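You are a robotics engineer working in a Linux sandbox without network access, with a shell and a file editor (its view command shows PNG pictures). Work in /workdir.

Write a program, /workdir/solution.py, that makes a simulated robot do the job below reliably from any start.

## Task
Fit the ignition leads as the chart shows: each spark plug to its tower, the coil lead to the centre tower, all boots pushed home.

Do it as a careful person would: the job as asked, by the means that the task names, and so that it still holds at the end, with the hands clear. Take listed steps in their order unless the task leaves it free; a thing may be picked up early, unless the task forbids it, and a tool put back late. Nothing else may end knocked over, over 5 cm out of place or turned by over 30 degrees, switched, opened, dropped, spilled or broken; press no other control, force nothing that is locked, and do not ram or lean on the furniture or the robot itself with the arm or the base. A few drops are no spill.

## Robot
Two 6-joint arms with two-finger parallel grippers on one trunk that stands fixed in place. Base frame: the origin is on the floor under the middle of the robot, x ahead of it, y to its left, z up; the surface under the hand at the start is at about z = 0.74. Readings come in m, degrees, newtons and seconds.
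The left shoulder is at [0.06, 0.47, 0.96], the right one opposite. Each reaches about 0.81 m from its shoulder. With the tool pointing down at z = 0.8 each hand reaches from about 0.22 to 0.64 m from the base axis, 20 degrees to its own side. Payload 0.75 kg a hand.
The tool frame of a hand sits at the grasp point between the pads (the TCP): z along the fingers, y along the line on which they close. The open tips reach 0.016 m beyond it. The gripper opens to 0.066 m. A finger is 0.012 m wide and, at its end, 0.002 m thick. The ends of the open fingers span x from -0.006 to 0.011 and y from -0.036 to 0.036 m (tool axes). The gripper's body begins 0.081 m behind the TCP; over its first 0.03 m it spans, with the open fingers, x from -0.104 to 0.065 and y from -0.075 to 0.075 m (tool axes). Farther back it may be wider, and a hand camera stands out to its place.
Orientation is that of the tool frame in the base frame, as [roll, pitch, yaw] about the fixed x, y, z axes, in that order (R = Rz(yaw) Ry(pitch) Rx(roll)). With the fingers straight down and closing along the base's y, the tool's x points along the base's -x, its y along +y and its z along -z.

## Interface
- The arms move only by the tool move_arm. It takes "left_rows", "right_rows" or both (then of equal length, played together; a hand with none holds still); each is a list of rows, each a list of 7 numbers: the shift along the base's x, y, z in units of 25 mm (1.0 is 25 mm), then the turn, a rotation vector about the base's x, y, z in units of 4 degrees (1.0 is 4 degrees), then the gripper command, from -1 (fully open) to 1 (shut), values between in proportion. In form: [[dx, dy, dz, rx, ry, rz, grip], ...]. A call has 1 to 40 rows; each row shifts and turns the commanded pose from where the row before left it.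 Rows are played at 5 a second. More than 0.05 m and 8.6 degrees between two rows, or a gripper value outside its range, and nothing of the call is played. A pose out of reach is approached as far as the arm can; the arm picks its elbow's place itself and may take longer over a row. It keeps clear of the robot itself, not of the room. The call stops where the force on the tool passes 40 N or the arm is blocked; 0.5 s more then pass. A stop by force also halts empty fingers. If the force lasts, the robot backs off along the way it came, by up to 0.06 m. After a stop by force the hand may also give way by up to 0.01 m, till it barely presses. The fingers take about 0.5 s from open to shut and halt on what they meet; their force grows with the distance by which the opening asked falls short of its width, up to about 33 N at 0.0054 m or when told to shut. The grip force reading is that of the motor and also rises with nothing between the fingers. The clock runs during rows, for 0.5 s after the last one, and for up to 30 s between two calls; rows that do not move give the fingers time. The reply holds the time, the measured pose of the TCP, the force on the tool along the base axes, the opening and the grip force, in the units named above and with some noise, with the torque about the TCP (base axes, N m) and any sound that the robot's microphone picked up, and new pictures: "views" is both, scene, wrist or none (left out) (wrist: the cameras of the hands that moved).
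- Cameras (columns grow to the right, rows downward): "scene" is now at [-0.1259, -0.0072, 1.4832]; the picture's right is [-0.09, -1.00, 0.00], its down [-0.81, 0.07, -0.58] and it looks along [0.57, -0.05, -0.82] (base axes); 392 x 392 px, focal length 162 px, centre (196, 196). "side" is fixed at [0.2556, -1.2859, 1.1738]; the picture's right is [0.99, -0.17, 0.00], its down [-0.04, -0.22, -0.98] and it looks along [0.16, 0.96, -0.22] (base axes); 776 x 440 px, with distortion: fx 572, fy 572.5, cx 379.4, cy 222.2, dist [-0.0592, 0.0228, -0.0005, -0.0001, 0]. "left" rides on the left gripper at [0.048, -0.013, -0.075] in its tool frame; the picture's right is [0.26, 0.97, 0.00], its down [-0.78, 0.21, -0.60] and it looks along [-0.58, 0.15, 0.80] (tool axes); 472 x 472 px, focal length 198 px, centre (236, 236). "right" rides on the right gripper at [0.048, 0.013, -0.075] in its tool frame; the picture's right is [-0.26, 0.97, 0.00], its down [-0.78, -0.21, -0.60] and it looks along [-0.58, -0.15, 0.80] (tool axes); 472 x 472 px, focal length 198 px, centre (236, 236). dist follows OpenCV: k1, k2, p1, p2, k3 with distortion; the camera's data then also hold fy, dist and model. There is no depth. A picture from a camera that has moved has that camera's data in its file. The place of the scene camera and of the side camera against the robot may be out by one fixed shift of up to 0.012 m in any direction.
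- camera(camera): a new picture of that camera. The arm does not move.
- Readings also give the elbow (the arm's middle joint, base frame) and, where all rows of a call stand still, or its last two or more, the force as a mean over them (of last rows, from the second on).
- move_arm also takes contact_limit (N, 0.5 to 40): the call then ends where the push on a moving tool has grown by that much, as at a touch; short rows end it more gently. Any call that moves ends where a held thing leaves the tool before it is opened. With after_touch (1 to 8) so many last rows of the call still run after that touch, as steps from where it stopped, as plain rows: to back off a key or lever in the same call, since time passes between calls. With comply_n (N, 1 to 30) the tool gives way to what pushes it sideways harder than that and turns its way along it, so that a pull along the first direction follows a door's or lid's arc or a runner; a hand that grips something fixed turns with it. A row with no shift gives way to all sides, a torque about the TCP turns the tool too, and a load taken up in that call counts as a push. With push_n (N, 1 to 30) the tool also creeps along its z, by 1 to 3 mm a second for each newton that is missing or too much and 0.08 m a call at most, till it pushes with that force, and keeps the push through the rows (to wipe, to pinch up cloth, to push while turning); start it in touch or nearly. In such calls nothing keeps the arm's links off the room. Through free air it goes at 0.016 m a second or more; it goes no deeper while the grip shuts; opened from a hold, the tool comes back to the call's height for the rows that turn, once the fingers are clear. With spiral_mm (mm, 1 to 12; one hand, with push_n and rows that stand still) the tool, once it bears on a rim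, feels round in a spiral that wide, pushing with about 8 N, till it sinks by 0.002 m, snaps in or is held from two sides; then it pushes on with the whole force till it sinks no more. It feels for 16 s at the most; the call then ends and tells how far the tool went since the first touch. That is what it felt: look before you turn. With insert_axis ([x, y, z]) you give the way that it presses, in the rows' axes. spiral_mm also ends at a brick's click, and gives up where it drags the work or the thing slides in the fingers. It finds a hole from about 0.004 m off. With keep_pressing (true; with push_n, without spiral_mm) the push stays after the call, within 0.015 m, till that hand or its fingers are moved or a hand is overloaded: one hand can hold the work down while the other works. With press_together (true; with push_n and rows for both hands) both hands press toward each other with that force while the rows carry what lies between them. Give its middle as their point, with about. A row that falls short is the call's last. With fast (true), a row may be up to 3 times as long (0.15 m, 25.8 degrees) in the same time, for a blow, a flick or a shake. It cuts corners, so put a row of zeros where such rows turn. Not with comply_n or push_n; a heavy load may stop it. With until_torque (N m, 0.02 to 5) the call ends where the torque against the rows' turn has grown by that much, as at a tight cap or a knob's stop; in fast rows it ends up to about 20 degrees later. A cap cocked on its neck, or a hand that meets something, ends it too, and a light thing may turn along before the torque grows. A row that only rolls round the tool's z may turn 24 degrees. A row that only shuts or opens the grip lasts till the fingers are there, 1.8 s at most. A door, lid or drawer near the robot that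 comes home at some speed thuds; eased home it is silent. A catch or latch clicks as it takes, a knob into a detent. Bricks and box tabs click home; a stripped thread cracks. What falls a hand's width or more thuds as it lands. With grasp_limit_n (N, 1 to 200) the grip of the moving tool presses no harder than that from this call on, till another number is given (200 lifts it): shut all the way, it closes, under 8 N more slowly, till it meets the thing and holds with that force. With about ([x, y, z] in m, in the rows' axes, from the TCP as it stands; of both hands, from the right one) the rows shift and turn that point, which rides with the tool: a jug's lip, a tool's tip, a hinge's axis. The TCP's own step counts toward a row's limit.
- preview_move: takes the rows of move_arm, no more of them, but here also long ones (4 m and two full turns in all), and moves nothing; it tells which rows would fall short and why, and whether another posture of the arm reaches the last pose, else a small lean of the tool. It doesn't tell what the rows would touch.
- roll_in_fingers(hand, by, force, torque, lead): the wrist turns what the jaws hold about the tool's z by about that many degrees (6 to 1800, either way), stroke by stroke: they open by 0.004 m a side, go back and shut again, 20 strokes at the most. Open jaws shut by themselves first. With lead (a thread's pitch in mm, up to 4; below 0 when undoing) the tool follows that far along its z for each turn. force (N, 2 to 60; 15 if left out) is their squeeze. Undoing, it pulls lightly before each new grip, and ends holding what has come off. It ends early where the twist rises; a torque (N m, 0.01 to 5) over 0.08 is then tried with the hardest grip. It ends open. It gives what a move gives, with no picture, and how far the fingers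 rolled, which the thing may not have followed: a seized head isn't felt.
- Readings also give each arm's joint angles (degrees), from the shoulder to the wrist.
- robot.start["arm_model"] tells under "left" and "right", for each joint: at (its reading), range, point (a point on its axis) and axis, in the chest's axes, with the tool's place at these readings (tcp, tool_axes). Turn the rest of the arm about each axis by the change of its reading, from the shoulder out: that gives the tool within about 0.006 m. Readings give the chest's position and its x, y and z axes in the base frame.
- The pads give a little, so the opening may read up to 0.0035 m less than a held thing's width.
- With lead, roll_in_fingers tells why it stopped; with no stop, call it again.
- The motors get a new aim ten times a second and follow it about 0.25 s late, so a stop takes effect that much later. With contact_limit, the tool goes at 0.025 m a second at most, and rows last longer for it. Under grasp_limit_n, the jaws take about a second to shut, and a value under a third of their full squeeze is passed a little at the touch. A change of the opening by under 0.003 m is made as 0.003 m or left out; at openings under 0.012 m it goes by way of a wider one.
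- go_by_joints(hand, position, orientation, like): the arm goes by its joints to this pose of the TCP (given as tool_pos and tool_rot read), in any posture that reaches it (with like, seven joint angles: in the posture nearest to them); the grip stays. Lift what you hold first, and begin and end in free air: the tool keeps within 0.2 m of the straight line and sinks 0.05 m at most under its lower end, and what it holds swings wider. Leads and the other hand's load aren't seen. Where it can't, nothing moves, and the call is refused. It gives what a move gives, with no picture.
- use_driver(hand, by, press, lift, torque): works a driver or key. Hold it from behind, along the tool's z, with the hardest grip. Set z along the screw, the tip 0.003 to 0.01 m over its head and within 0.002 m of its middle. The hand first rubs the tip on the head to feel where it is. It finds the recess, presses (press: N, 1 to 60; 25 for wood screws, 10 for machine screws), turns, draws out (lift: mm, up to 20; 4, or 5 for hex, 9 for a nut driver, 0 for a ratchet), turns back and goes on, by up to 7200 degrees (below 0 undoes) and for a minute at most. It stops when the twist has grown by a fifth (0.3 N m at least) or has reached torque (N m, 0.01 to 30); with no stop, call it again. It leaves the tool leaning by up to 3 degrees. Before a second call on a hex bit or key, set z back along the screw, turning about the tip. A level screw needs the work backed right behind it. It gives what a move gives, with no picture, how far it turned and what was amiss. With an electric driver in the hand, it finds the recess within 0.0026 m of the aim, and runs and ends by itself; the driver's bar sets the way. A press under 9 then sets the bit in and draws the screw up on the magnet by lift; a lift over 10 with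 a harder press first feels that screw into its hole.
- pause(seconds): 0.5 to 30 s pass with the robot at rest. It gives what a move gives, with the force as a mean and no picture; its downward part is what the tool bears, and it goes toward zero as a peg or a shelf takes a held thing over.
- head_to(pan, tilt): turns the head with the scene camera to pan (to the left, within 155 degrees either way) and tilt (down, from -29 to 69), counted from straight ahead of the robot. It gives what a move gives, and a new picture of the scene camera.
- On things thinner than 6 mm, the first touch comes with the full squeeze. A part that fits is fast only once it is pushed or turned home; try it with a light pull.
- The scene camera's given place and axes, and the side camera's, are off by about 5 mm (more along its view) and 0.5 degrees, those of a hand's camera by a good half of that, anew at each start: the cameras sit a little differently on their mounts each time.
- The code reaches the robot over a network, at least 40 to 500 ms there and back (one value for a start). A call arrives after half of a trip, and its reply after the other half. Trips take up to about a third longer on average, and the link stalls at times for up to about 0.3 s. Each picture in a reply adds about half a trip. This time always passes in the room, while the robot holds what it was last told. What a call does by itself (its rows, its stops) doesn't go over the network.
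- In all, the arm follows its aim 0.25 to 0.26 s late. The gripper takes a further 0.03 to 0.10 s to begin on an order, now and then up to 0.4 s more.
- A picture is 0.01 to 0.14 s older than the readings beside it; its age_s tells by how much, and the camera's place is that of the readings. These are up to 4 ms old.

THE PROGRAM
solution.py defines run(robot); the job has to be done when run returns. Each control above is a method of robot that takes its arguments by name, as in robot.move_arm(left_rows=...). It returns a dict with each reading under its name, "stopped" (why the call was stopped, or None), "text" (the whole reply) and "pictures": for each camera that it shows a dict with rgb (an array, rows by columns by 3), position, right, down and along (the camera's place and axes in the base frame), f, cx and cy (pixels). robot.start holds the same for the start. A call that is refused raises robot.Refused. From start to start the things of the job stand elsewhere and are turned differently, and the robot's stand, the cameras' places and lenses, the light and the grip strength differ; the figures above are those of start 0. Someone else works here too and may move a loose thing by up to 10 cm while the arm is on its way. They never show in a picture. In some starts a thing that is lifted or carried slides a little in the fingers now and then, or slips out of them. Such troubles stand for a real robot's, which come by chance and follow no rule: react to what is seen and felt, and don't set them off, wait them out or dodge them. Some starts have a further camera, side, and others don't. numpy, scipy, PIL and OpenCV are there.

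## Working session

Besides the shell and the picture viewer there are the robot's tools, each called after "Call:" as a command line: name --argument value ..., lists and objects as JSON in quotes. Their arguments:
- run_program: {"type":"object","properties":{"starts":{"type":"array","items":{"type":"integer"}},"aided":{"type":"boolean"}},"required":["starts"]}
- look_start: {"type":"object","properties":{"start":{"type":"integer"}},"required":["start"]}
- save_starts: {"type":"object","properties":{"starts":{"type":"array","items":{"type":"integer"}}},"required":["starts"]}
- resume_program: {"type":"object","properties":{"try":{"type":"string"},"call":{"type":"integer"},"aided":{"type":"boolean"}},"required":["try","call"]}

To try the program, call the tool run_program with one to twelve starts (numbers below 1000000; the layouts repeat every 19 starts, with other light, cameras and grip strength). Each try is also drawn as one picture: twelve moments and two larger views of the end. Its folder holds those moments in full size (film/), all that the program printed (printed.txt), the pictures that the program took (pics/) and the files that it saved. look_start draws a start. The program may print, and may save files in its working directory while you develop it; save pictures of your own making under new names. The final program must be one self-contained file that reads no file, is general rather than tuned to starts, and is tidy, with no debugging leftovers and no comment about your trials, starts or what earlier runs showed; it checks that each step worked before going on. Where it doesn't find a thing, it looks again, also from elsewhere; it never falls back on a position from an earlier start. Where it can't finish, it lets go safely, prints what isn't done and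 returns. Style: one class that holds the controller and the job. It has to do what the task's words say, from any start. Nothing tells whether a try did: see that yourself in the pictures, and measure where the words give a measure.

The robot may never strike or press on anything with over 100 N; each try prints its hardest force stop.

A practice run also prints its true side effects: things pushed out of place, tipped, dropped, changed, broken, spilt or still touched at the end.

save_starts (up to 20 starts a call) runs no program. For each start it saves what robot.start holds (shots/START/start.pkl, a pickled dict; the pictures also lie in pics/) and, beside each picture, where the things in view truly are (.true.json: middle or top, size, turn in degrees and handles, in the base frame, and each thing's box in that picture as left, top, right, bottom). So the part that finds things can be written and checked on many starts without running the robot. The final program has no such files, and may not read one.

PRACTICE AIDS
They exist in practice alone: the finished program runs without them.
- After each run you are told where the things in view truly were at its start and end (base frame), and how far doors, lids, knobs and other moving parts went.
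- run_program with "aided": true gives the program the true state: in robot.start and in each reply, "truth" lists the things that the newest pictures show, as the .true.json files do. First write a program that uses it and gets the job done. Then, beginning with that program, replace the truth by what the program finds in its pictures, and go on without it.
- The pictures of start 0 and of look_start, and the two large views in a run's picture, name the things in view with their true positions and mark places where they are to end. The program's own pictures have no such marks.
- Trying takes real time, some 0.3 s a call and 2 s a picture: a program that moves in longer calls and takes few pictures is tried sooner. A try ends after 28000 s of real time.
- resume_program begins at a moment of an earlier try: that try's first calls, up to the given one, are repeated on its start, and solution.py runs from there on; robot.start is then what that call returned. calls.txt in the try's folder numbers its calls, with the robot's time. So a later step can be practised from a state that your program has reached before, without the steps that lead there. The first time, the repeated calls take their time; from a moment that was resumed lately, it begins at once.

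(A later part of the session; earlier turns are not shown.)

```bash
cd /workdir; wc -l src/*.py; cat dev/build.sh
```

```text
   82 src/a_head.py
  201 src/b_geom.py
  157 src/c_pictures.py
  242 src/d_parts.py
   98 src/e_cables.py
   59 src/f_chart.py
  227 src/g_plan.py
  264 src/m_motion.py
  438 src/n_job.py
 1768 total
#!/bin/bash
# build.sh [experiment file]: dev build with logging; without an argument the final build
cd /workdir
cat src/*.py > dev/prog.py
if [ -n "$1" ]; then cat dev/prog.py dev/dbg.py dev/$1 > solution.py; else cp dev/prog.py solution.py; fi
python3 -m py_compile solution.py && rm -rf __pycache__
```

```bash
cd /workdir; cat src/n_job.py
```

```text
    def survey(self):
        """Calibrates the arms, finds the plugs and towers, and reads from the chart which belong together."""
        views = self.look_from(TOUR)
        self.calibrate(views)
        self.balance_colours(views)
        views += self.look_from(CLOSE_UP)
        bench_points = self.calibrate(views)
        cap, ways = find_cap(views), read_chart(views + self.look_from(CHART_VIEWS))
        row = cap and find_plug_row(views, cap)
        if not row or ways is None:
            raise Setback("the cap, the plugs or the chart are not seen")
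        plugs = fit_parts(views, [part_at("plug", tip, row.axis) for tip in row.tips], (0.004, 0.003, 0.002, 0.001),
                          belief=lambda plug, *_: [(plug.axis[2] - row.axis[2]) / 0.0005])
        self.rig = model_rig(plugs, cap, self.table, bench_points)
        ring = (cap.ring - cap.centre) @ frame_along(-cap.axis)[:, 1:]
        jobs = {(0, 0): ("the coil lead", {"red": part_at("tower", cap.centre, cap.axis)})}
        for number, (plug, way) in enumerate(zip(plugs, ways), 1):
            tower = part_at("tower", cap.ring[(ring @ way).argmax()], cap.axis)
            jobs[tuple(way)] = f"the lead of plug {number}", {"black": plug, "red": tower}
        self.jobs = [Record(name=name, sockets=sockets, boots={}, tries=0) for name, sockets in map(jobs.get, TOWER_ORDER)]

    def fixed_ends(self, job):
        """The ends of a job's lead that are on their plug, tower or coil."""
        return job.boots if "black" in job.sockets else {"black": self.rig.coil, **job.boots}

    def take_stock(self):
        """Looks whether the seated boots are still on, finds the loose ones, and traces the cables between them all."""
        self.withdraw(*HANDS)
        self.set_fingers(left=FULL_OPENING, right=FULL_OPENING)
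        views = self.look_from(OVERVIEW)
        for job in self.jobs:
            job.boots = {kind: boot for kind, boot in job.boots.items() if is_there(views, boot)}
        low, high = self.rig.head + [-0.3, -0.62, -0.12], self.rig.head + [0.16, 0.5, 0.22]
        boots = [boot for job in self.jobs for boot in job.boots.values()]
        boots += [boot for kind in HAND_FOR for boot in find_boots(views, self.rig, kind, low, high)]
        self.trace_leads(views, boots)
        guessed = [refit(views, self.rig, end) for lead in self.leads for end in lead.ends.values() if end.guessed]
        borne_out = [boot for boot in guessed if boot.sureness > 0.5]
        if borne_out:
            sure = [end for lead in self.leads for end in lead.ends.values() if end.fixed or lead.doubt < MOST_DOUBT]
            self.trace_leads(views, sure + borne_out + boots)

    def trace_leads(self, views, boots):
        """Joins the first of the boots, as many as there must be, into leads."""
        ends = {kind: distinct(boot for boot in boots if boot.kind == kind)[:sum(kind in job.sockets for job in self.jobs)]
                for kind in HAND_FOR}
        known = [self.fixed_ends(job) for job in self.jobs]
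        self.leads = join_ends(views, self.rig, ends["black"] + [self.rig.coil], ends["red"], known)

    # ----------------------------------------------------------------------------------------- planning

    def obstacles(self, lead, socket=None):
        """Everything that a hand should keep clear of while it works on a lead, or at a plug or tower."""
        points = self.rig.skin
        if socket:
            own = rod(socket.tip + 0.01 * socket.axis, socket.tip - 0.035 * socket.axis, 0.01)
            points = points[clearance([own], points) > 0]
        others = [lead_obstacles(other) for other in self.leads if other is not lead]
        return np.vstack([obstacle(points, 0, 10), obstacle(self.rig.stand_skin, 0.018, 10), *others]) * [1, 1, 1, 1, self.care]

    def front(self, margin=0.07):
        """How near the robot a hand or a lead must be to rise past the leads that are fitted."""
        arcs = [lead.course[:, 0].min() for lead in self.leads if is_fitted(lead)]
        return max(min(arcs) - margin, 0.245) if arcs else 1.0

    def plan_push(self, lead, held, socket):
        """The best way to push a held boot onto a plug or tower; None if there is none."""
        arm = self.arms[HAND_FOR[held.kind]]
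        return next(by_cost(arm, pushes_of(held, socket), self.obstacles(lead, socket)), None)

    def fitting_grasps(self, lead, boot, socket):
        """The grasps of a lead's boot from which it can be pushed onto a socket, the best first."""
        arm = self.arms[HAND_FOR[boot.kind]]
        pushes = {slant: self.plan_push(lead, held_at(boot.kind, slant), socket) for slant in range(45, 81, 5)}
        costs = {slant: push.cost if push else MOST_COST for slant, push in pushes.items()}
        slant_costs = {slant: costs[slant] + 0.15 * max(costs[slant - 5], costs[slant + 5]) + abs(slant - 57) / 50
                       for slant in range(50, 76, 5)}
        if boot.fixed:
            grasps = grasps_of(self.rig, arm, boot, slant_costs, (0,), boot.axis, 1.0, PUSH_ROLLS)
        else:
            grasps = grasps_of(self.rig, arm, boot, slant_costs, (0, -12, 12), outward(lead, boot.kind),
                               1.0 if from_coil(lead) else self.front())
        return by_cost(arm, grasps, self.obstacles(lead, socket if boot.fixed else None))

    def plan_grasp(self, lead, kind, socket):
        """The best grasp for fitting a lead's boot that the hand can get to; None if there is none."""
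        grasps = () if lead.ends[kind].guessed else islice(self.fitting_grasps(lead, lead.ends[kind], socket), 20)
        return next((grasp for grasp in grasps if self.can_travel(HAND_FOR[kind], grasp.poses[::-1])), None)

    def plan_spot(self, lead, kind, socket):
        """The best place to lay a lead's boot for fitting, with the cost of its grasp there."""
        side, far = SIDE[HAND_FOR[kind]], lead.course[-1 if kind == "black" else 0]
        reach = 0 if from_coil(lead) else 0.3 if is_begun(lead) else LEAD_LENGTH + 0.01
        across = self.rig.centre + side * np.clip(side * (far[1] - self.rig.centre) + reach, 0.03, 0.36)
        others = [other for other in self.leads if other is not lead]
        above = [other for other in others if not is_begun(other) and lies_over(other, lead)]
        below = [other for other in others if is_begun(other) or not lies_over(other, lead)]
        best = None
        for spot in free_spots(self.rig, lead.ends[kind], outward(lead, kind), across, above, below):
            if not best or spot.cost < best.cost + best.grasp_cost:
                spot.grasp_cost = cost_of(next(self.fitting_grasps(lead, spot.boot, socket), None))
                best = min(best or spot, spot, key=lambda spot: spot.cost + spot.grasp_cost)
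        return best

    def plan_drag(self, lead, kind, goal):
        """The best way to lay a lead's boot at a goal, by the boot or by the cable near it; None if there is none."""
        hand, boot, course = HAND_FOR[kind], lead.ends[kind], lead.course[::1 if kind == "black" else -1]
        arm, obstacles = self.arms[hand], self.obstacles(lead)
        heights = clearance([self.rig.bench], course)
        course = course + np.outer(np.maximum(CABLE_RADIUS - heights, 0), Z)
        parts = [(2.5 + k / 8, part_at("cable", course[k], course[k - 1] - course[k + 1]))
                 for k in range(3, len(course) - 12) if (k < 15 or k % 3 == 0) and (heights[k] < 0.02 or not boot.guessed)]
        grasps = (grasp for cost, part in parts + [(0, boot)] * (not boot.guessed) for grasp in grasps_of(
            self.rig, arm, part, {slant: cost + abs(slant - 75) / 60 for slant in (35, 55, 75, 95, 120)},
            (0, -20, 20, -40, 40, 180, 145, -145), goal.axis, self.front()))
        drags = (drag for grasp in islice(by_cost(arm, grasps, obstacles), 100)
                 for drag in drags_with(self.rig, grasp, boot, goal))
        return next((drag for drag in islice(by_cost(arm, drags, obstacles), 20)
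                     if self.can_travel(hand, drag.grasp.poses[::-1])), None)

    # ------------------------------------------------------------------------- taking and laying down

    def pick(self, grasps):
        """Takes hold with each named hand, after a last look whether the boot is still where it was seen."""
        for hand, grasp in grasps.items():
            self.arms[hand].failed.append(grasp.poses[0])
        self.travel(**{hand: grasp.poses[:1:-1] for hand, grasp in grasps.items()})
        parts = {hand: grasp.part for hand, grasp in grasps.items()}
        for hand, grasp in grasps.items():
            self.arms[hand].way_out, self.arms[hand].way_back = grasp.poses[2:], []
        for view in self.look(*grasps):
            part = parts[view.hand]
            if part.kind != "cable" and not part.fixed:
                parts[view.hand] = fit_parts([view], [part], (0.005, 0.003, 0.002), spread=(0.002, 4))[0]
                if parts[view.hand].found < 0.4 and parts[view.hand].seen > 20:
                    raise Setback(f"a {part.kind} boot is no longer where it was seen")
        self.set_fingers(**{hand: grasp.opening for hand, grasp in grasps.items()})
        for hand, grasp in grasps.items():
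            self.reach_round(hand, grasp_pose(self.rig, parts[hand], grasp)[0])
        self.set_fingers(**dict.fromkeys(grasps, 0))
        for hand, part in parts.items():
            self.arms[hand].held = in_tool(part, self.pose(hand))
        self.check_holds(*grasps)

    def reach_round(self, hand, pose):
        """Takes the open fingers the last of the way to a grasp."""
        for distance in (0.038, 0.03):
            self.move(step=0.01, **{hand: [backed(pose, distance)]})
        self.settle(hand, backed(pose, 0.022))
        with suppress(Stopped):
            for distance in (0.012, 0.004):
                self.move(step=0.01, gently=True, **{hand: [backed(pose, distance)]})
            self.settle(hand, pose, gently=True)
        if norm(self.pose(hand)[0] - pose[0]) > 0.005:
            raise Setback(f"something bars the way of the {hand} hand")

    def holds(self, hand):
        held = self.arms[hand].held
        return held is not None and radius(held) * 0.9 - 0.001 < self.opening(hand) < 2 * radius(held) + 0.003

    def check_holds(self, *hands):
        for hand in hands:
            if not self.holds(hand):
                raise Setback(f"the {hand} hand has no good hold")

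    def carry(self, step=0.03, learn=True, **routes):
        """Moves hands that hold something, and checks that they still do."""
        self.move(step=step, learn=learn, **routes)
        self.check_holds(*routes)

    def carry_on(self, step=0.03, **poses):
        """Carries to poses, and keeps in mind the way back."""
        self.carry(step, **{hand: [self.leashed(hand, pose)] for hand, pose in poses.items()})
        for hand, pose in poses.items():
            self.arms[hand].way_back.append(pose)

    def held_part(self, hand):
        return in_room(self.arms[hand].held, self.pose(hand))

    def leashed(self, hand, pose):
        """The pose, drawn sideways toward the seated end of the lead in hand as far as its cable needs."""
        if self.anchor is None:
            return pose
        gap = rear(in_room(self.arms[hand].held, pose)) - self.anchor
        room = np.sqrt(max(LEASH ** 2 - gap[0] ** 2 - gap[2] ** 2, 0))
        return pose[0] + (np.clip(gap[1], -room, room) - gap[1]) * Y, pose[1]

    def release(self, *hands, front=1.0):
        """Lets go, and backs off along the fingers; the way on leads toward the robot as far as front."""
        self.set_fingers(**{hand: max(2 * radius(self.arms[hand].held), self.opening(hand)) + 0.005 for hand in hands})
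        for hand in hands:
            self.arms[hand].held, self.arms[hand].way_out = None, way_out(self.rig, self.pose(hand), front)[2:]
        self.move(step=0.015, **{hand: [within_reach(self.arms[hand], self.arms[hand].way_out[0])] for hand in hands})

    def set_down(self, *hands):
        """Lowers the held parts till they lie on the bench or on what is there, and lets go."""
        for hand in hands:
            (place, R), part = self.pose(hand), self.held_part(hand)
            gap = min(part.tip[2], rear(part)[2]) - radius(part) - self.table - 0.002
            with suppress(Setback):
                self.move(step=0.015, learn=False, gently=True, **{hand: [raised((place - gap * Z, R), self.table + 0.018)]})
        self.release(*hands, front=self.front())

    def free_empty_hands(self):
        """Opens and withdraws the hands that have lost their hold."""
        for hand, arm in self.arms.items():
            if arm.held and not self.holds(hand):
                self.release(hand, front=self.front() if self.pose(hand)[0][2] < self.table + 0.1 else 1.0)
                self.withdraw(hand)

    def put_down(self):
        """Takes what the hands still hold back along the way it came, and lays it on the bench."""
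        self.free_empty_hands()
        ways = {hand: arm.way_back for hand, arm in self.arms.items() if arm.held}
        for stage in reversed(range(max(map(len, ways.values()), default=0))):
            self.carry(step=0.02, **{hand: [self.leashed(hand, way.pop())] for hand, way in ways.items() if len(way) > stage})
        if ways:
            self.set_down(*ways)

    # ------------------------------------------------------------------------------------------ lifting

    def span(self):
        """The way from the rear of the held red boot to that of the black one."""
        return rear(self.held_part("left")) - rear(self.held_part("right"))

    def tug(self):
        """Draws the held boots apart till the cable holds them back, as it must if they are of one lead."""
        starts, across, first = {hand: self.pose(hand) for hand in HANDS}, unit(self.span()), norm(self.span())
        for span in np.arange(LEAD_LENGTH - 0.015, LEAD_LENGTH + 0.03, 0.005):
            self.carry(step=0.02, learn=False, **{hand: [(place + SIDE[hand] * (span - first) / 2 * across, R)]
                                                  for hand, (place, R) in starts.items()})
            if span - norm(self.span()) > 0.009 and span > first + 0.008:
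                return
        raise Setback("the two boots are not of one lead")

    def lift_plug_lead(self, hands):
        """Lifts a lead by its loose boots, and raises it, stretched across, past the plugs and the fitted leads."""
        low, half = self.table + 0.05, LEAD_LENGTH / 2 - 0.015
        self.carry_on(0.02, **{hand: raised(backed(self.pose(hand), 0.025), low) for hand in hands})
        if len(hands) == 2:
            self.tug()
        centre = np.mean([rear(self.held_part(hand)) - SIDE[hand] * half * Y for hand in hands], 0)
        lane = np.clip(min(self.front(0.035), centre[0]), *self.rig.head[0] + [self.rig.edge + 0.03, -0.11])
        for y, z in (centre[1], low), (centre[1], low + 0.08), (self.rig.centre, self.table + 0.24):
            self.carry_on(**{hand: tool_for(arm.held, np.array([lane, y + arm.side * (half + length(arm.held)), z]), arm.side * Y)
                             for hand, arm in self.arms.items() if hand in hands})

    def lift_coil_lead(self, end):
        """Lifts the coil lead's boot, and swings it round toward a pose over the cap."""
        start = raised(self.pose("right"), self.table + 0.06)
        self.carry_on(right=start)
        place = np.array([self.rig.post[0] - 0.13, (start[0][1] + end[0][1]) / 2, end[0][2]])
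        self.carry_on(right=tool_for(self.arms["right"].held, place, Y))

    # ------------------------------------------------------------------------------------------ pushing

    def depth(self, hand, socket):
        """How far the held boot's mouth is past the tip of a plug or tower."""
        return (socket.tip - self.held_part(hand).tip) @ socket.axis

    def sight(self, hand, widely=False):
        """Finds anew how a hand holds its boot; the red one is squat, so the left hand's camera must see it as well."""
        arm = self.arms[hand]
        arm.held.width = self.opening(hand) + 0.001
        search = (np.arange(-2, 3) * 0.006, (-15, 0, 15)) if widely else ()
        seen = refit_held(self.look(*sorted({hand, "left"})), self.pose(hand), arm.held, *search)
        arm.held = seen if seen.found > 0.25 else arm.held

    def watch_cap(self):
        """Takes the empty left hand to where its camera sees from the side what the right one holds over the cap."""
        self.arms["left"].grip = -1.0
        station = self.station(*self.rig.post[:2] + [-0.105, 0.165], 0.215, -60, 33)
        self.travel(left=[within_reach(self.arms["left"], station)])

    def push_for(self, lead, hand, socket):
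        push = self.plan_push(lead, self.arms[hand].held, socket)
        if not push:
            raise Setback(f"the {hand} hand holds its boot so that it cannot be pushed home")
        return push

    def press(self, hand, socket, aim, roll):
        """Presses the held boot along a socket, harder where it sticks, till it has snapped on and goes no farther.

        Once it is part of the way on, the boot itself shows where the socket is. Tells whether it has come so far.
        """
        arm, force, self.snapped, threaded = self.arms[hand], 0.0, False, False
        home, depth = HOME_DEPTH[arm.held.kind], self.depth(hand, socket)
        with suppress(Stopped):
            while not self.snapped and depth < home + 0.005 and force <= (MOST_PUSH if threaded else 6):
                self.lean(hand, pushing_pose(arm.held, aim, depth + 0.003, roll), -force * socket.axis)
                if self.depth(hand, socket) < depth + 0.0012 and not self.snapped:
                    force += 3
                    if depth > home / 4:
                        self.sight(hand)
                        aim = through(socket, self.held_part(hand))
                        threaded = norm(aim.tip - socket.tip) < 0.005
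                depth = self.depth(hand, socket)
            while self.snapped:
                force = max(force, 9) + 3
                self.lean(hand, pushing_pose(arm.held, aim, depth + 0.002, roll), -force * socket.axis)
                felt = socket.axis @ self.reading[hand + "_force"]
                if max(force, felt) > MOST_PUSH + 1 or self.depth(hand, socket) > depth + 0.005:
                    break
        arm.way = np.zeros(6)
        self.lean(hand, self.pose(hand))
        return threaded or self.snapped

    def grip_from_behind(self, hand, socket, roll):
        """Lets go of a boot that is part of the way on, and takes it by its tapered end, where it cannot slide."""
        arm, depth = self.arms[hand], self.depth(hand, socket)
        behind = part_at(arm.held.kind, PAD + length(arm.held) * arm.held.axis, arm.held.axis)
        self.set_fingers(**{hand: 2 * radius(behind) + 0.005})
        for short in (0.008, 0.004, 0):
            self.move(step=0.01, **{hand: [pushing_pose(behind, socket, depth - short, roll)]})
        arm.held = behind
        self.set_fingers(**{hand: 0})

    def push_home(self, job, lead, kind):
        """Pushes the held boot onto its socket till it snaps; where it meets the rim, it aims a little aside."""
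        hand, socket = HAND_FOR[kind], job.sockets[kind]
        arm, way_back = self.arms[hand], self.arms[hand].way_back
        for aside in AIMS:
            self.sight(hand, widely=True)
            push = self.push_for(lead, hand, socket)
            aim = part_at(socket.kind, socket.tip + frame_along(-socket.axis)[:, 1:] @ aside, socket.axis)
            arm.way_back = way_back + push.poses[:-3:-1]
            for depth in (-0.025, -0.017, -0.011, -0.006):
                self.carry(step=0.012, **{hand: [pushing_pose(arm.held, aim, depth, push.roll)]})
            if self.press(hand, socket, aim, push.roll):
                break
            self.carry(step=0.01, **{hand: push.poses[-2:]})
        else:
            raise Setback(f"the {kind} boot of {job.name} does not go on")
        if not self.snapped:
            with suppress(Setback):
                self.grip_from_behind(hand, socket, push.roll)
                self.press(hand, socket, socket, push.roll)
        depth = HOME_DEPTH[kind] if self.snapped else min(self.depth(hand, socket), HOME_DEPTH[kind])
        job.boots[kind] = seated_on(socket, kind, depth, self.snapped)
        self.anchor = rear(job.boots[kind])
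        self.release(hand)

    def fit(self, job, lead, grasps):
        """Takes a lead by boots that are not home, brings them before their sockets, and pushes them on, black first."""
        hands = {HAND_FOR[kind]: kind for kind in grasps}
        self.pick({hand: grasps[kind] for hand, kind in hands.items()})
        pushes = {hand: self.push_for(lead, hand, job.sockets[kind]) for hand, kind in hands.items()}
        self.anchor = next((rear(boot) for kind, boot in job.boots.items() if kind not in grasps), None)
        if any(kind in job.boots for kind in grasps):
            self.carry(step=0.006, **{hand: push.poses[-2:-1] for hand, push in pushes.items()})
        elif from_coil(lead):
            self.lift_coil_lead(pushes["right"].poses[-1])
        else:
            self.lift_plug_lead(hands)
        with suppress(Setback):
            self.carry_on(**{hand: push.poses[-1] for hand, push in pushes.items()})
        for hand, kind in hands.items():
            try:
                self.free_empty_hands()
                self.check_holds(hand)
                self.carry(**{hand: pushes[hand].poses[-1:]})
                if kind == "red":
                    self.watch_cap()
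                self.push_home(job, lead, kind)
            except Setback as setback:
                if self.holds(hand):
                    raise
                self.report(setback)

    # ------------------------------------------------------------------------------------------ the job

    def lay_handy(self, lead, kind, socket, cost):
        """Moves one end of a lead to where its grasp costs less than it does now; tells whether that was worth it."""
        hand, spot = HAND_FOR[kind], self.plan_spot(lead, kind, socket)
        drag = self.plan_drag(lead, kind, spot.boot) if spot.grasp_cost < cost - 1.5 or cost > MOST_COST else None
        if cost_of(drag) > cost - 2:
            return False
        self.pick({hand: drag.grasp})
        self.last_laid = spot.boot.tip
        self.carry(step=0.02, **{hand: drag.poses})
        self.set_down(hand)
        return True

    def leads_for(self, job):
        """The lead that is begun for a job, or else the loose ones from the top down; the one last moved is on top."""
        own = [lead for lead in self.leads if any(lead.ends[kind] is end for kind, end in self.fixed_ends(job).items())]
        loose = top_down([lead for lead in self.leads if not is_begun(lead)])
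        return own or sorted(loose, key=lambda lead: all(norm(end.tip - self.last_laid) > 0.02 for end in lead.ends.values()))

    def advance(self, job):
        """Does the next thing toward a job: fits a lead, or lays its worse end handy, and of two the lower."""
        kinds = [kind for kind, boot in job.boots.items() if not boot.home][:1]
        kinds = kinds or [kind for kind in job.sockets if kind not in job.boots]
        for lead in self.leads_for(job):
            grasps = {kind: self.plan_grasp(lead, kind, job.sockets[kind]) for kind in kinds}
            for kind in sorted(kinds, key=lambda kind: (-cost_of(grasps[kind]), lead.ends[kind].tip[2])):
                cost = cost_of(grasps[kind])
                if cost > FAIR_COST and kind not in job.boots and self.lay_handy(lead, kind, job.sockets[kind], cost):
                    return
            if all(grasps.values()):
                return self.fit(job, lead, grasps)
        self.care = max(self.care / 2, 0.25)
        raise Setback(f"nothing that is seen can be taken for {job.name}")

    def work(self):
        """One round of looking and acting; tells whether there was anything left to try."""
        self.put_down()
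        if not self.jobs:
            self.survey()
        self.take_stock()
        job = next((job for job in self.jobs if not is_done(job) and job.tries < MOST_TRIES), None)
        if job:
            job.tries, self.care = job.tries + 1, self.care if job.tries else 1.0
            self.advance(job)
        return job is not None

    def report(self, setback):
        print(f"Setback: {setback}")
        self.setbacks += 1

    def run(self):
        for _ in range(MOST_ROUNDS):
            try:
                if not self.work():
                    break
            except Setback as setback:
                self.report(setback)
        with suppress(Setback):
            self.put_down()
        with suppress(Setback):
            self.withdraw(*HANDS)
        undone = [job.name for job in self.jobs if not is_done(job)] if self.jobs else ["any lead"]
        print("Not fitted: " + ", ".join(undone) + "." if undone else "All leads are fitted and home.")


def run(robot):
    LeadFitter(robot).run()
```

```bash
cd /workdir; cat src/a_head.py src/b_geom.py
```

```text
"""Fits the ignition leads of a bench engine: plugs to towers as its chart shows, the coil lead to the centre."""
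from contextlib import suppress
from heapq import heappop, heappush
from itertools import combinations, islice, product
from types import SimpleNamespace as Record

import cv2
import numpy as np
from numpy.linalg import norm
from scipy import ndimage
from scipy.optimize import least_squares, linear_sum_assignment
from scipy.spatial import cKDTree
from scipy.spatial.transform import Rotation

HANDS = ("left", "right")
SIDE = {"left": 1.0, "right": -1.0}
OTHER = {"left": "right", "right": "left"}
X, Y, Z = np.eye(3)
BATCH = 32768  # points that are worked on at a time

# The robot. Lengths are in metres and angles in degrees, but joint values are in radians.
JOINTS = [0, 1, 3, 4, 5, 6]
JOINT_PLAY = np.radians([0.12, 1.1, 0.45, 0.12, 0.25, 0.12])  # half the band in which friction holds a joint
JOINT_STIFFNESS = np.degrees([3.0, 4.0, 4.2, 0.9, 2.9, 0.9])  # N m a radian
FULL_OPENING, WRIST_REACH = 0.066, 0.585
PAD = np.array([0.003, 0, 0.01])  # where the pads bear on a boot, in the tool's frame
POINTING_DOWN = np.diag([-1.0, 1.0, -1.0])
# Sections of a finger, as (z, least x, greatest x, inner y, outer y), with y counted from its pad.
FINGER = np.array([(17, -3, 8, 0, 2), (-5, -11, 13, 0, 10), (-40, -25, 21, 1, 25), (-55, -30, 25, 3, 38),
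                   (-78, -30, 19, 3, 42)]) / 1000
# Boxes, as least and greatest x, y and z in millimetres: the gripper's rail, two cameras and wrist, and the stand.
GRIPPER = [(-28, 18, -75, 75, -102, -75), (15, 65, -26, 26, -97, -72), (-112, -25, -23, 23, -142, -93),
           (-32, 32, -32, 32, -215, -100)]
STAND = (-300, 170, -620, 620, 780, 835)

# The parts.
TOWER_RING = 0.033
PLUG_PITCH, PLUG_RISE, CHART_LEAN = 0.09, 25, 30
# Round parts as (depth behind the tip or mouth, radius).
SHAPES = {"black": np.array([(0, 9), (44, 9), (56, 4.5)]) / 1000,
          "red": np.array([(0, 10.5), (28.5, 10.5), (40.5, 4.5)]) / 1000,
          "plug": np.array([(6, 3.7), (10, 5.25), (29, 5.25)]) / 1000,
          "coil": np.array([(0, 14), (25, 14), (30, 5)]) / 1000,
          "cable": np.array([(0, 3.5)]) / 1000}
# The head's plate, block and cover, from the bench under the middle of the plug tips.
HEAD = [(33, 160, -207, 207, 0, 7), (49, 141, -181, 181, 0, 86), (56, 134, -173, 173, 86, 132)]
# The plates of distributor and coil and the distributor's bracket, from the bench under the centre tower's tip.
PLATES = [(42, 137, -51, 51, 0, 7), (48, 130, -190, -100, 0, 7), (55, 120, -25, 25, 0, 60)]
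LEAD_LENGTH, COIL_LEAD_LENGTH, CABLE_RADIUS = 0.495, 0.29, 0.0035

# The job.
HAND_FOR = {"black": "left", "red": "right"}
GRASP_DEPTH = {"black": 0.03, "red": 0.025, "cable": 0.0}  # behind the mouth
HOME_DEPTH = {"black": 0.031, "red": 0.016}  # of the mouth past the tip of its plug or tower
HOVER, TRAVEL_HEIGHT = 0.045, 0.29
LEASH = 0.43  # how far a held boot may be from the seated one of its lead
MOST_PUSH = 30  # newtons
PUSH_ROLLS = range(-45, 76, 5)
MOST_ROUNDS, MOST_TRIES = 40, 12  # of looking and acting: in all, and for one lead
AIMS = np.array([(0, 0), (0, 3), (0, -3), (3, 0), (-3, 0), (0, 6), (0, -6)]) / 1000  # tried in turn, as (left, up)
MOST_DOUBT = 40.0  # the cost of a cable's course at which its ends are no longer taken to be of one lead
FAIR_COST, MOST_COST = 4.0, 9.0  # of a grasp or a push that is good enough, and that is still worth trying
TOWER_ORDER = (1, -1), (-1, -1), (1, 1), (0, 0), (-1, 1)  # as (left, up): no boot then bars the way to a later one


def mirrored(*stations):
    return [(station, np.multiply(station, [1, -1, 1, -1, 1, -1])) for station in stations]


# Where the hands look from. The tour is varied enough to calibrate the arms; the overview keeps above fitted leads.
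TOUR = mirrored((0.33, 0.17, 0.30, -15, 5, 0), (0.38, 0.14, 0.24, -15, -12, -8), (0.33, 0.14, 0.20, -10, 15, -10),
                (0.32, 0.20, 0.21, 35, 10, 0), (0.37, 0.30, 0.19, 20, -10, 10), (0.42, 0.36, 0.22, -15, -12, 0),
                (0.40, 0.38, 0.20, -65, 10, 0), (0.30, 0.30, 0.22, -30, 15, 0))
CLOSE_UP = [((0.43, 0.22, 0.19, -20, -15, 0), (0.45, -0.28, 0.19, 35, 0, 0)),
            ((0.38, 0.18, 0.12, 0, 10, -10), (0.45, -0.22, 0.18, 0, 10, 0)),
            ((0.37, 0.05, 0.13, -10, 12, -20), (0.48, -0.22, 0.20, 0, -10, 15)),
            ((0.42, 0.07, 0.19, -30, -5, -15), (0.44, -0.19, 0.19, -25, 5, 0))]
CHART_VIEWS = [((0.40, 0.10, 0.22, -40, 12, 0), (0.44, -0.30, 0.20, -12, 14, 0)),
               ((0.42, 0.12, 0.22, -25, 15, 0), (0.45, -0.27, 0.20, 0, 14, 0)),
               ((0.40, 0.16, 0.22, -15, 20, 0), (0.44, -0.14, 0.20, 5, 14, 0))]
OVERVIEW = mirrored((0.28, 0.33, 0.29, -15, 0, 0), (0.38, 0.35, 0.29, -15, -28, 0), (0.36, 0.14, 0.29, -10, -28, -8),
                    (0.27, 0.14, 0.29, -10, 0, -8), (0.215, 0.13, 0.17, -15, 30, 0), (0.23, 0.31, 0.17, -25, 28, 0))


# ---------------------------------------------------------------------------------------------- geometry

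def unit(v):
    v = np.asarray(v, float)
    return v / np.maximum(norm(v, axis=-1, keepdims=True), 1e-12)


def spin(vector):
    """The rotation matrix of a rotation vector."""
    return cv2.Rodrigues(np.asarray(vector, float))[0]


def spin_between(start, end):
    """The rotation vector that takes one orientation to another."""
    return Rotation.from_matrix(end @ start.T).as_rotvec()


def turn(axis, degrees):
    return spin(unit(axis) * np.radians(degrees))


def angle(a, b):
    return np.degrees(np.arccos(np.clip(unit(a) @ unit(b), -1, 1)))


def leaning(heading, tilt, roll=0.0):
    """The tool's orientation when it points down, tilted toward a heading and rolled about that heading."""
    return turn(Z, heading) @ turn(X, roll) @ turn(Y, -tilt) @ POINTING_DOWN


def frame_along(axis):
    """Columns: the axis, the level direction to its left, and the upward direction across it."""
    left = np.cross(Z, axis)
    left = unit(left) if norm(left) > 1e-6 else Y
    return np.column_stack([axis, left, np.cross(axis, left)])


def between(start, end, share):
    """The pose at a share of the way from one pose to another."""
    return start[0] + share * (end[0] - start[0]), spin(share * spin_between(start[1], end[1])) @ start[1]


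def row_between(start, end):
    """The shift and turn from one pose to another, in the units of the robot's rows."""
    return np.r_[(end[0] - start[0]) / 0.025, np.degrees(spin_between(start[1], end[1])) / 4]


def box_points(low, high, step):
    spans = (np.arange(a, b, step, dtype=np.float32) for a, b in zip(low, high))
    return np.stack(np.meshgrid(*spans, indexing="ij"), -1)


def ramp(values, low, high):
    return np.clip((values - low) / (high - low), 0, 1)


# ------------------------------------------------------------------------------------------------ solids

def box(limits, place=np.zeros(3), frame=np.eye(3)):
    """A box from its least and greatest x, y and z, in millimetres, in a frame."""
    low, high = np.reshape(limits, (3, 2)).T / 1000
    return Record(centre=place + frame @ (low + high) / 2, frame=frame, half=(high - low) / 2, round=False)


def rod(start, end, radius):
    half = np.array([norm(end - start) / 2, radius, radius])
    return Record(centre=(start + end) / 2, frame=frame_along(unit(end - start)), half=half, round=True)


def clearance(solids, points):
    """How far each point is from the nearest solid; below zero inside one."""
    least = np.ones(np.shape(points)[:-1])
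    for solid in solids:
        local = np.abs((points - solid.centre) @ solid.frame)
        if solid.round:
            local = np.stack([local[..., 0], norm(local[..., 1:], axis=-1)], -1)
        beyond = local - solid.half[:local.shape[-1]]
        least = np.minimum(least, norm(np.maximum(beyond, 0), axis=-1) + np.minimum(beyond.max(-1), 0))
    return least


def skin(solid, step):
    """Points on a solid's surface."""
    counts = np.ceil(2 * solid.half / step).astype(int) + 1
    cube = np.stack(np.meshgrid(*(np.linspace(-1, 1, count) for count in counts)), -1).reshape(-1, 3)
    cube = cube[np.abs(cube).max(1) == 1]
    if solid.round:
        cube[:, 1:] = unit(cube[:, 1:]) * np.abs(cube[:, 1:]).max(1, keepdims=True)
    return solid.centre + cube * solid.half @ solid.frame.T


# -------------------------------------------------------------------------------------------- kinematics

def forward(arm, q):
    """The tool's place and orientation at joint angles q, the arm's Jacobian, and the places of its joints."""
    R, shift, axes, points = np.eye(3), np.zeros(3), [], []
    for axis, point, change in zip(arm.axes, arm.points, q - arm.rest):
        axes.append(R @ axis)
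        points.append(R @ point + shift)
        step = spin(axis * change)
        shift = shift + R @ (point - step @ point)
        R = R @ step
    place = R @ arm.tool[0] + shift
    jacobian = np.vstack([np.cross(axes, place - np.array(points)).T, np.transpose(axes)])
    return place, R @ arm.tool[1], jacobian, points


def inverse(arm, pose, q):
    """The joint angles near q that give a pose, or None where the arm cannot take it."""
    for _ in range(40):
        place, R, jacobian, _ = forward(arm, q)
        error = np.r_[pose[0] - place, spin_between(R, pose[1])]
        if norm(error) < 1e-5:
            return q if np.all((q > arm.limits[:, 0]) & (q < arm.limits[:, 1])) else None
        step = np.linalg.solve(jacobian.T @ jacobian + 1e-7 * np.eye(6), jacobian.T @ error)
        q = q + step * min(1.0, 0.4 / np.abs(step).max())
    return None


def arm_solids(arm, q):
    """The upper arm, the forearm and the parts of the gripper at true joint angles q."""
    place, R, _, joints = forward(arm, q)
    links = [rod(joints[1], joints[2], 0.06), rod(joints[2], joints[4], 0.045)]
    return links + [box(limits, place, R) for limits in GRIPPER + [(-30, 25, -60, 60, -75, 17)]]


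def camera_pose(arm, view, errors):
    """Where a hand's camera truly was, given the errors of the six joint readings and of the camera's mount."""
    read, true = forward(arm, view.q), forward(arm, view.q + errors[:6])
    twist = true[1] @ read[1].T
    place = view.read_place + view.read_axes @ errors[6:9]
    return true[0] + twist @ (place - read[0]), twist @ view.read_axes @ spin(errors[9:])


# ----------------------------------------------------------------------------------------------- cameras

def project(view, points):
    """Pixel places (column, row) of points; those behind the camera land far outside the picture."""
    local = (points - view.place) @ view.axes
    depth = local[..., 2:]
    return np.where(depth > 0.005, local[..., :2] / np.maximum(depth, 0.005) * view.f + view.centre, -1e4)


def sight_lines(view, pixels):
    """Unit directions of pixels in the camera's own axes."""
    flat = (np.asarray(pixels, float) - view.centre) / view.f
    return unit(np.concatenate([flat, np.ones_like(flat[..., :1])], -1))


def rays(view, pixels):
    return sight_lines(view, pixels) @ view.axes.T


def sample(image, pixels):
    """The image's values at fractional pixels, zero outside it."""
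    flat = np.asarray(pixels, np.float32).reshape(-1, 2)
    padded = np.zeros((-(-max(len(flat), 1) // 1024) * 1024, 2), np.float32)
    padded[:len(flat)] = flat
    values = cv2.remap(image, padded.reshape(-1, 1024, 2), None, cv2.INTER_LINEAR)
    return values.reshape(-1, *image.shape[2:])[:len(flat)].reshape(*np.shape(pixels)[:-1], *image.shape[2:])


def meeting_points(start_a, along_a, start_b, along_b):
    """Where pairs of rays pass closest, how far apart they pass, and the lesser distance along them."""
    cosine, gap = (along_a * along_b).sum(-1), start_b - start_a
    on_a, on_b = (gap * along_a).sum(-1), (gap * along_b).sum(-1)
    spread = np.maximum(1 - cosine ** 2, 1e-9)
    reach_a, reach_b = (on_a - cosine * on_b) / spread, (cosine * on_a - on_b) / spread
    a, b = start_a + reach_a[..., None] * along_a, start_b + reach_b[..., None] * along_b
    return (a + b) / 2, norm(a - b, axis=-1), np.minimum(reach_a, reach_b)


def epipolar_errors(gap, along_a, along_b):
    """By what angle pairs of rays, which start a gap apart, fail to meet."""
    normal_a, normal_b = np.cross(gap, along_a), np.cross(gap, along_b)
    return (normal_a * along_b).sum(-1) / np.sqrt((normal_a ** 2 + normal_b ** 2).sum(-1) + 1e-12)


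def find_features(view):
    grey = cv2.cvtColor(view.rgb, cv2.COLOR_RGB2GRAY)
    free = cv2.erode(view.free, np.ones((9, 9))).astype(np.uint8)
    points, descriptions = cv2.SIFT_create(1500, contrastThreshold=0.01).detectAndCompute(grey, free)
    if len(points) < 2:
        return np.zeros((0, 3)), np.zeros((0, 128))
    pixels = np.array([point.pt for point in points]) - 0.25
    return sight_lines(view, pixels), np.sqrt(descriptions / descriptions.sum(1, keepdims=True))


def match_features(a, b, tolerance):
    """Sight lines of the features that two views share, as far as their present poses allow within an angle."""
    (lines_a, looks_a), (lines_b, looks_b) = a.features, b.features
    if min(len(lines_a), len(lines_b)) < 2 or norm(b.place - a.place) < 0.025:
        return np.zeros((0, 3)), np.zeros((0, 3))
    distance = 2 - 2 * looks_a @ looks_b.T
    best, nearest = distance.argmin(1), np.partition(distance, 1, axis=1)
    good = (nearest[:, 0] < 0.55 * nearest[:, 1]) & (distance.argmin(0)[best] == np.arange(len(best)))
    errors = epipolar_errors(b.place - a.place, lines_a @ a.axes.T, lines_b[best] @ b.axes.T)
    good &= np.abs(errors) < np.radians(tolerance)
    return lines_a[good], lines_b[best[good]]
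```

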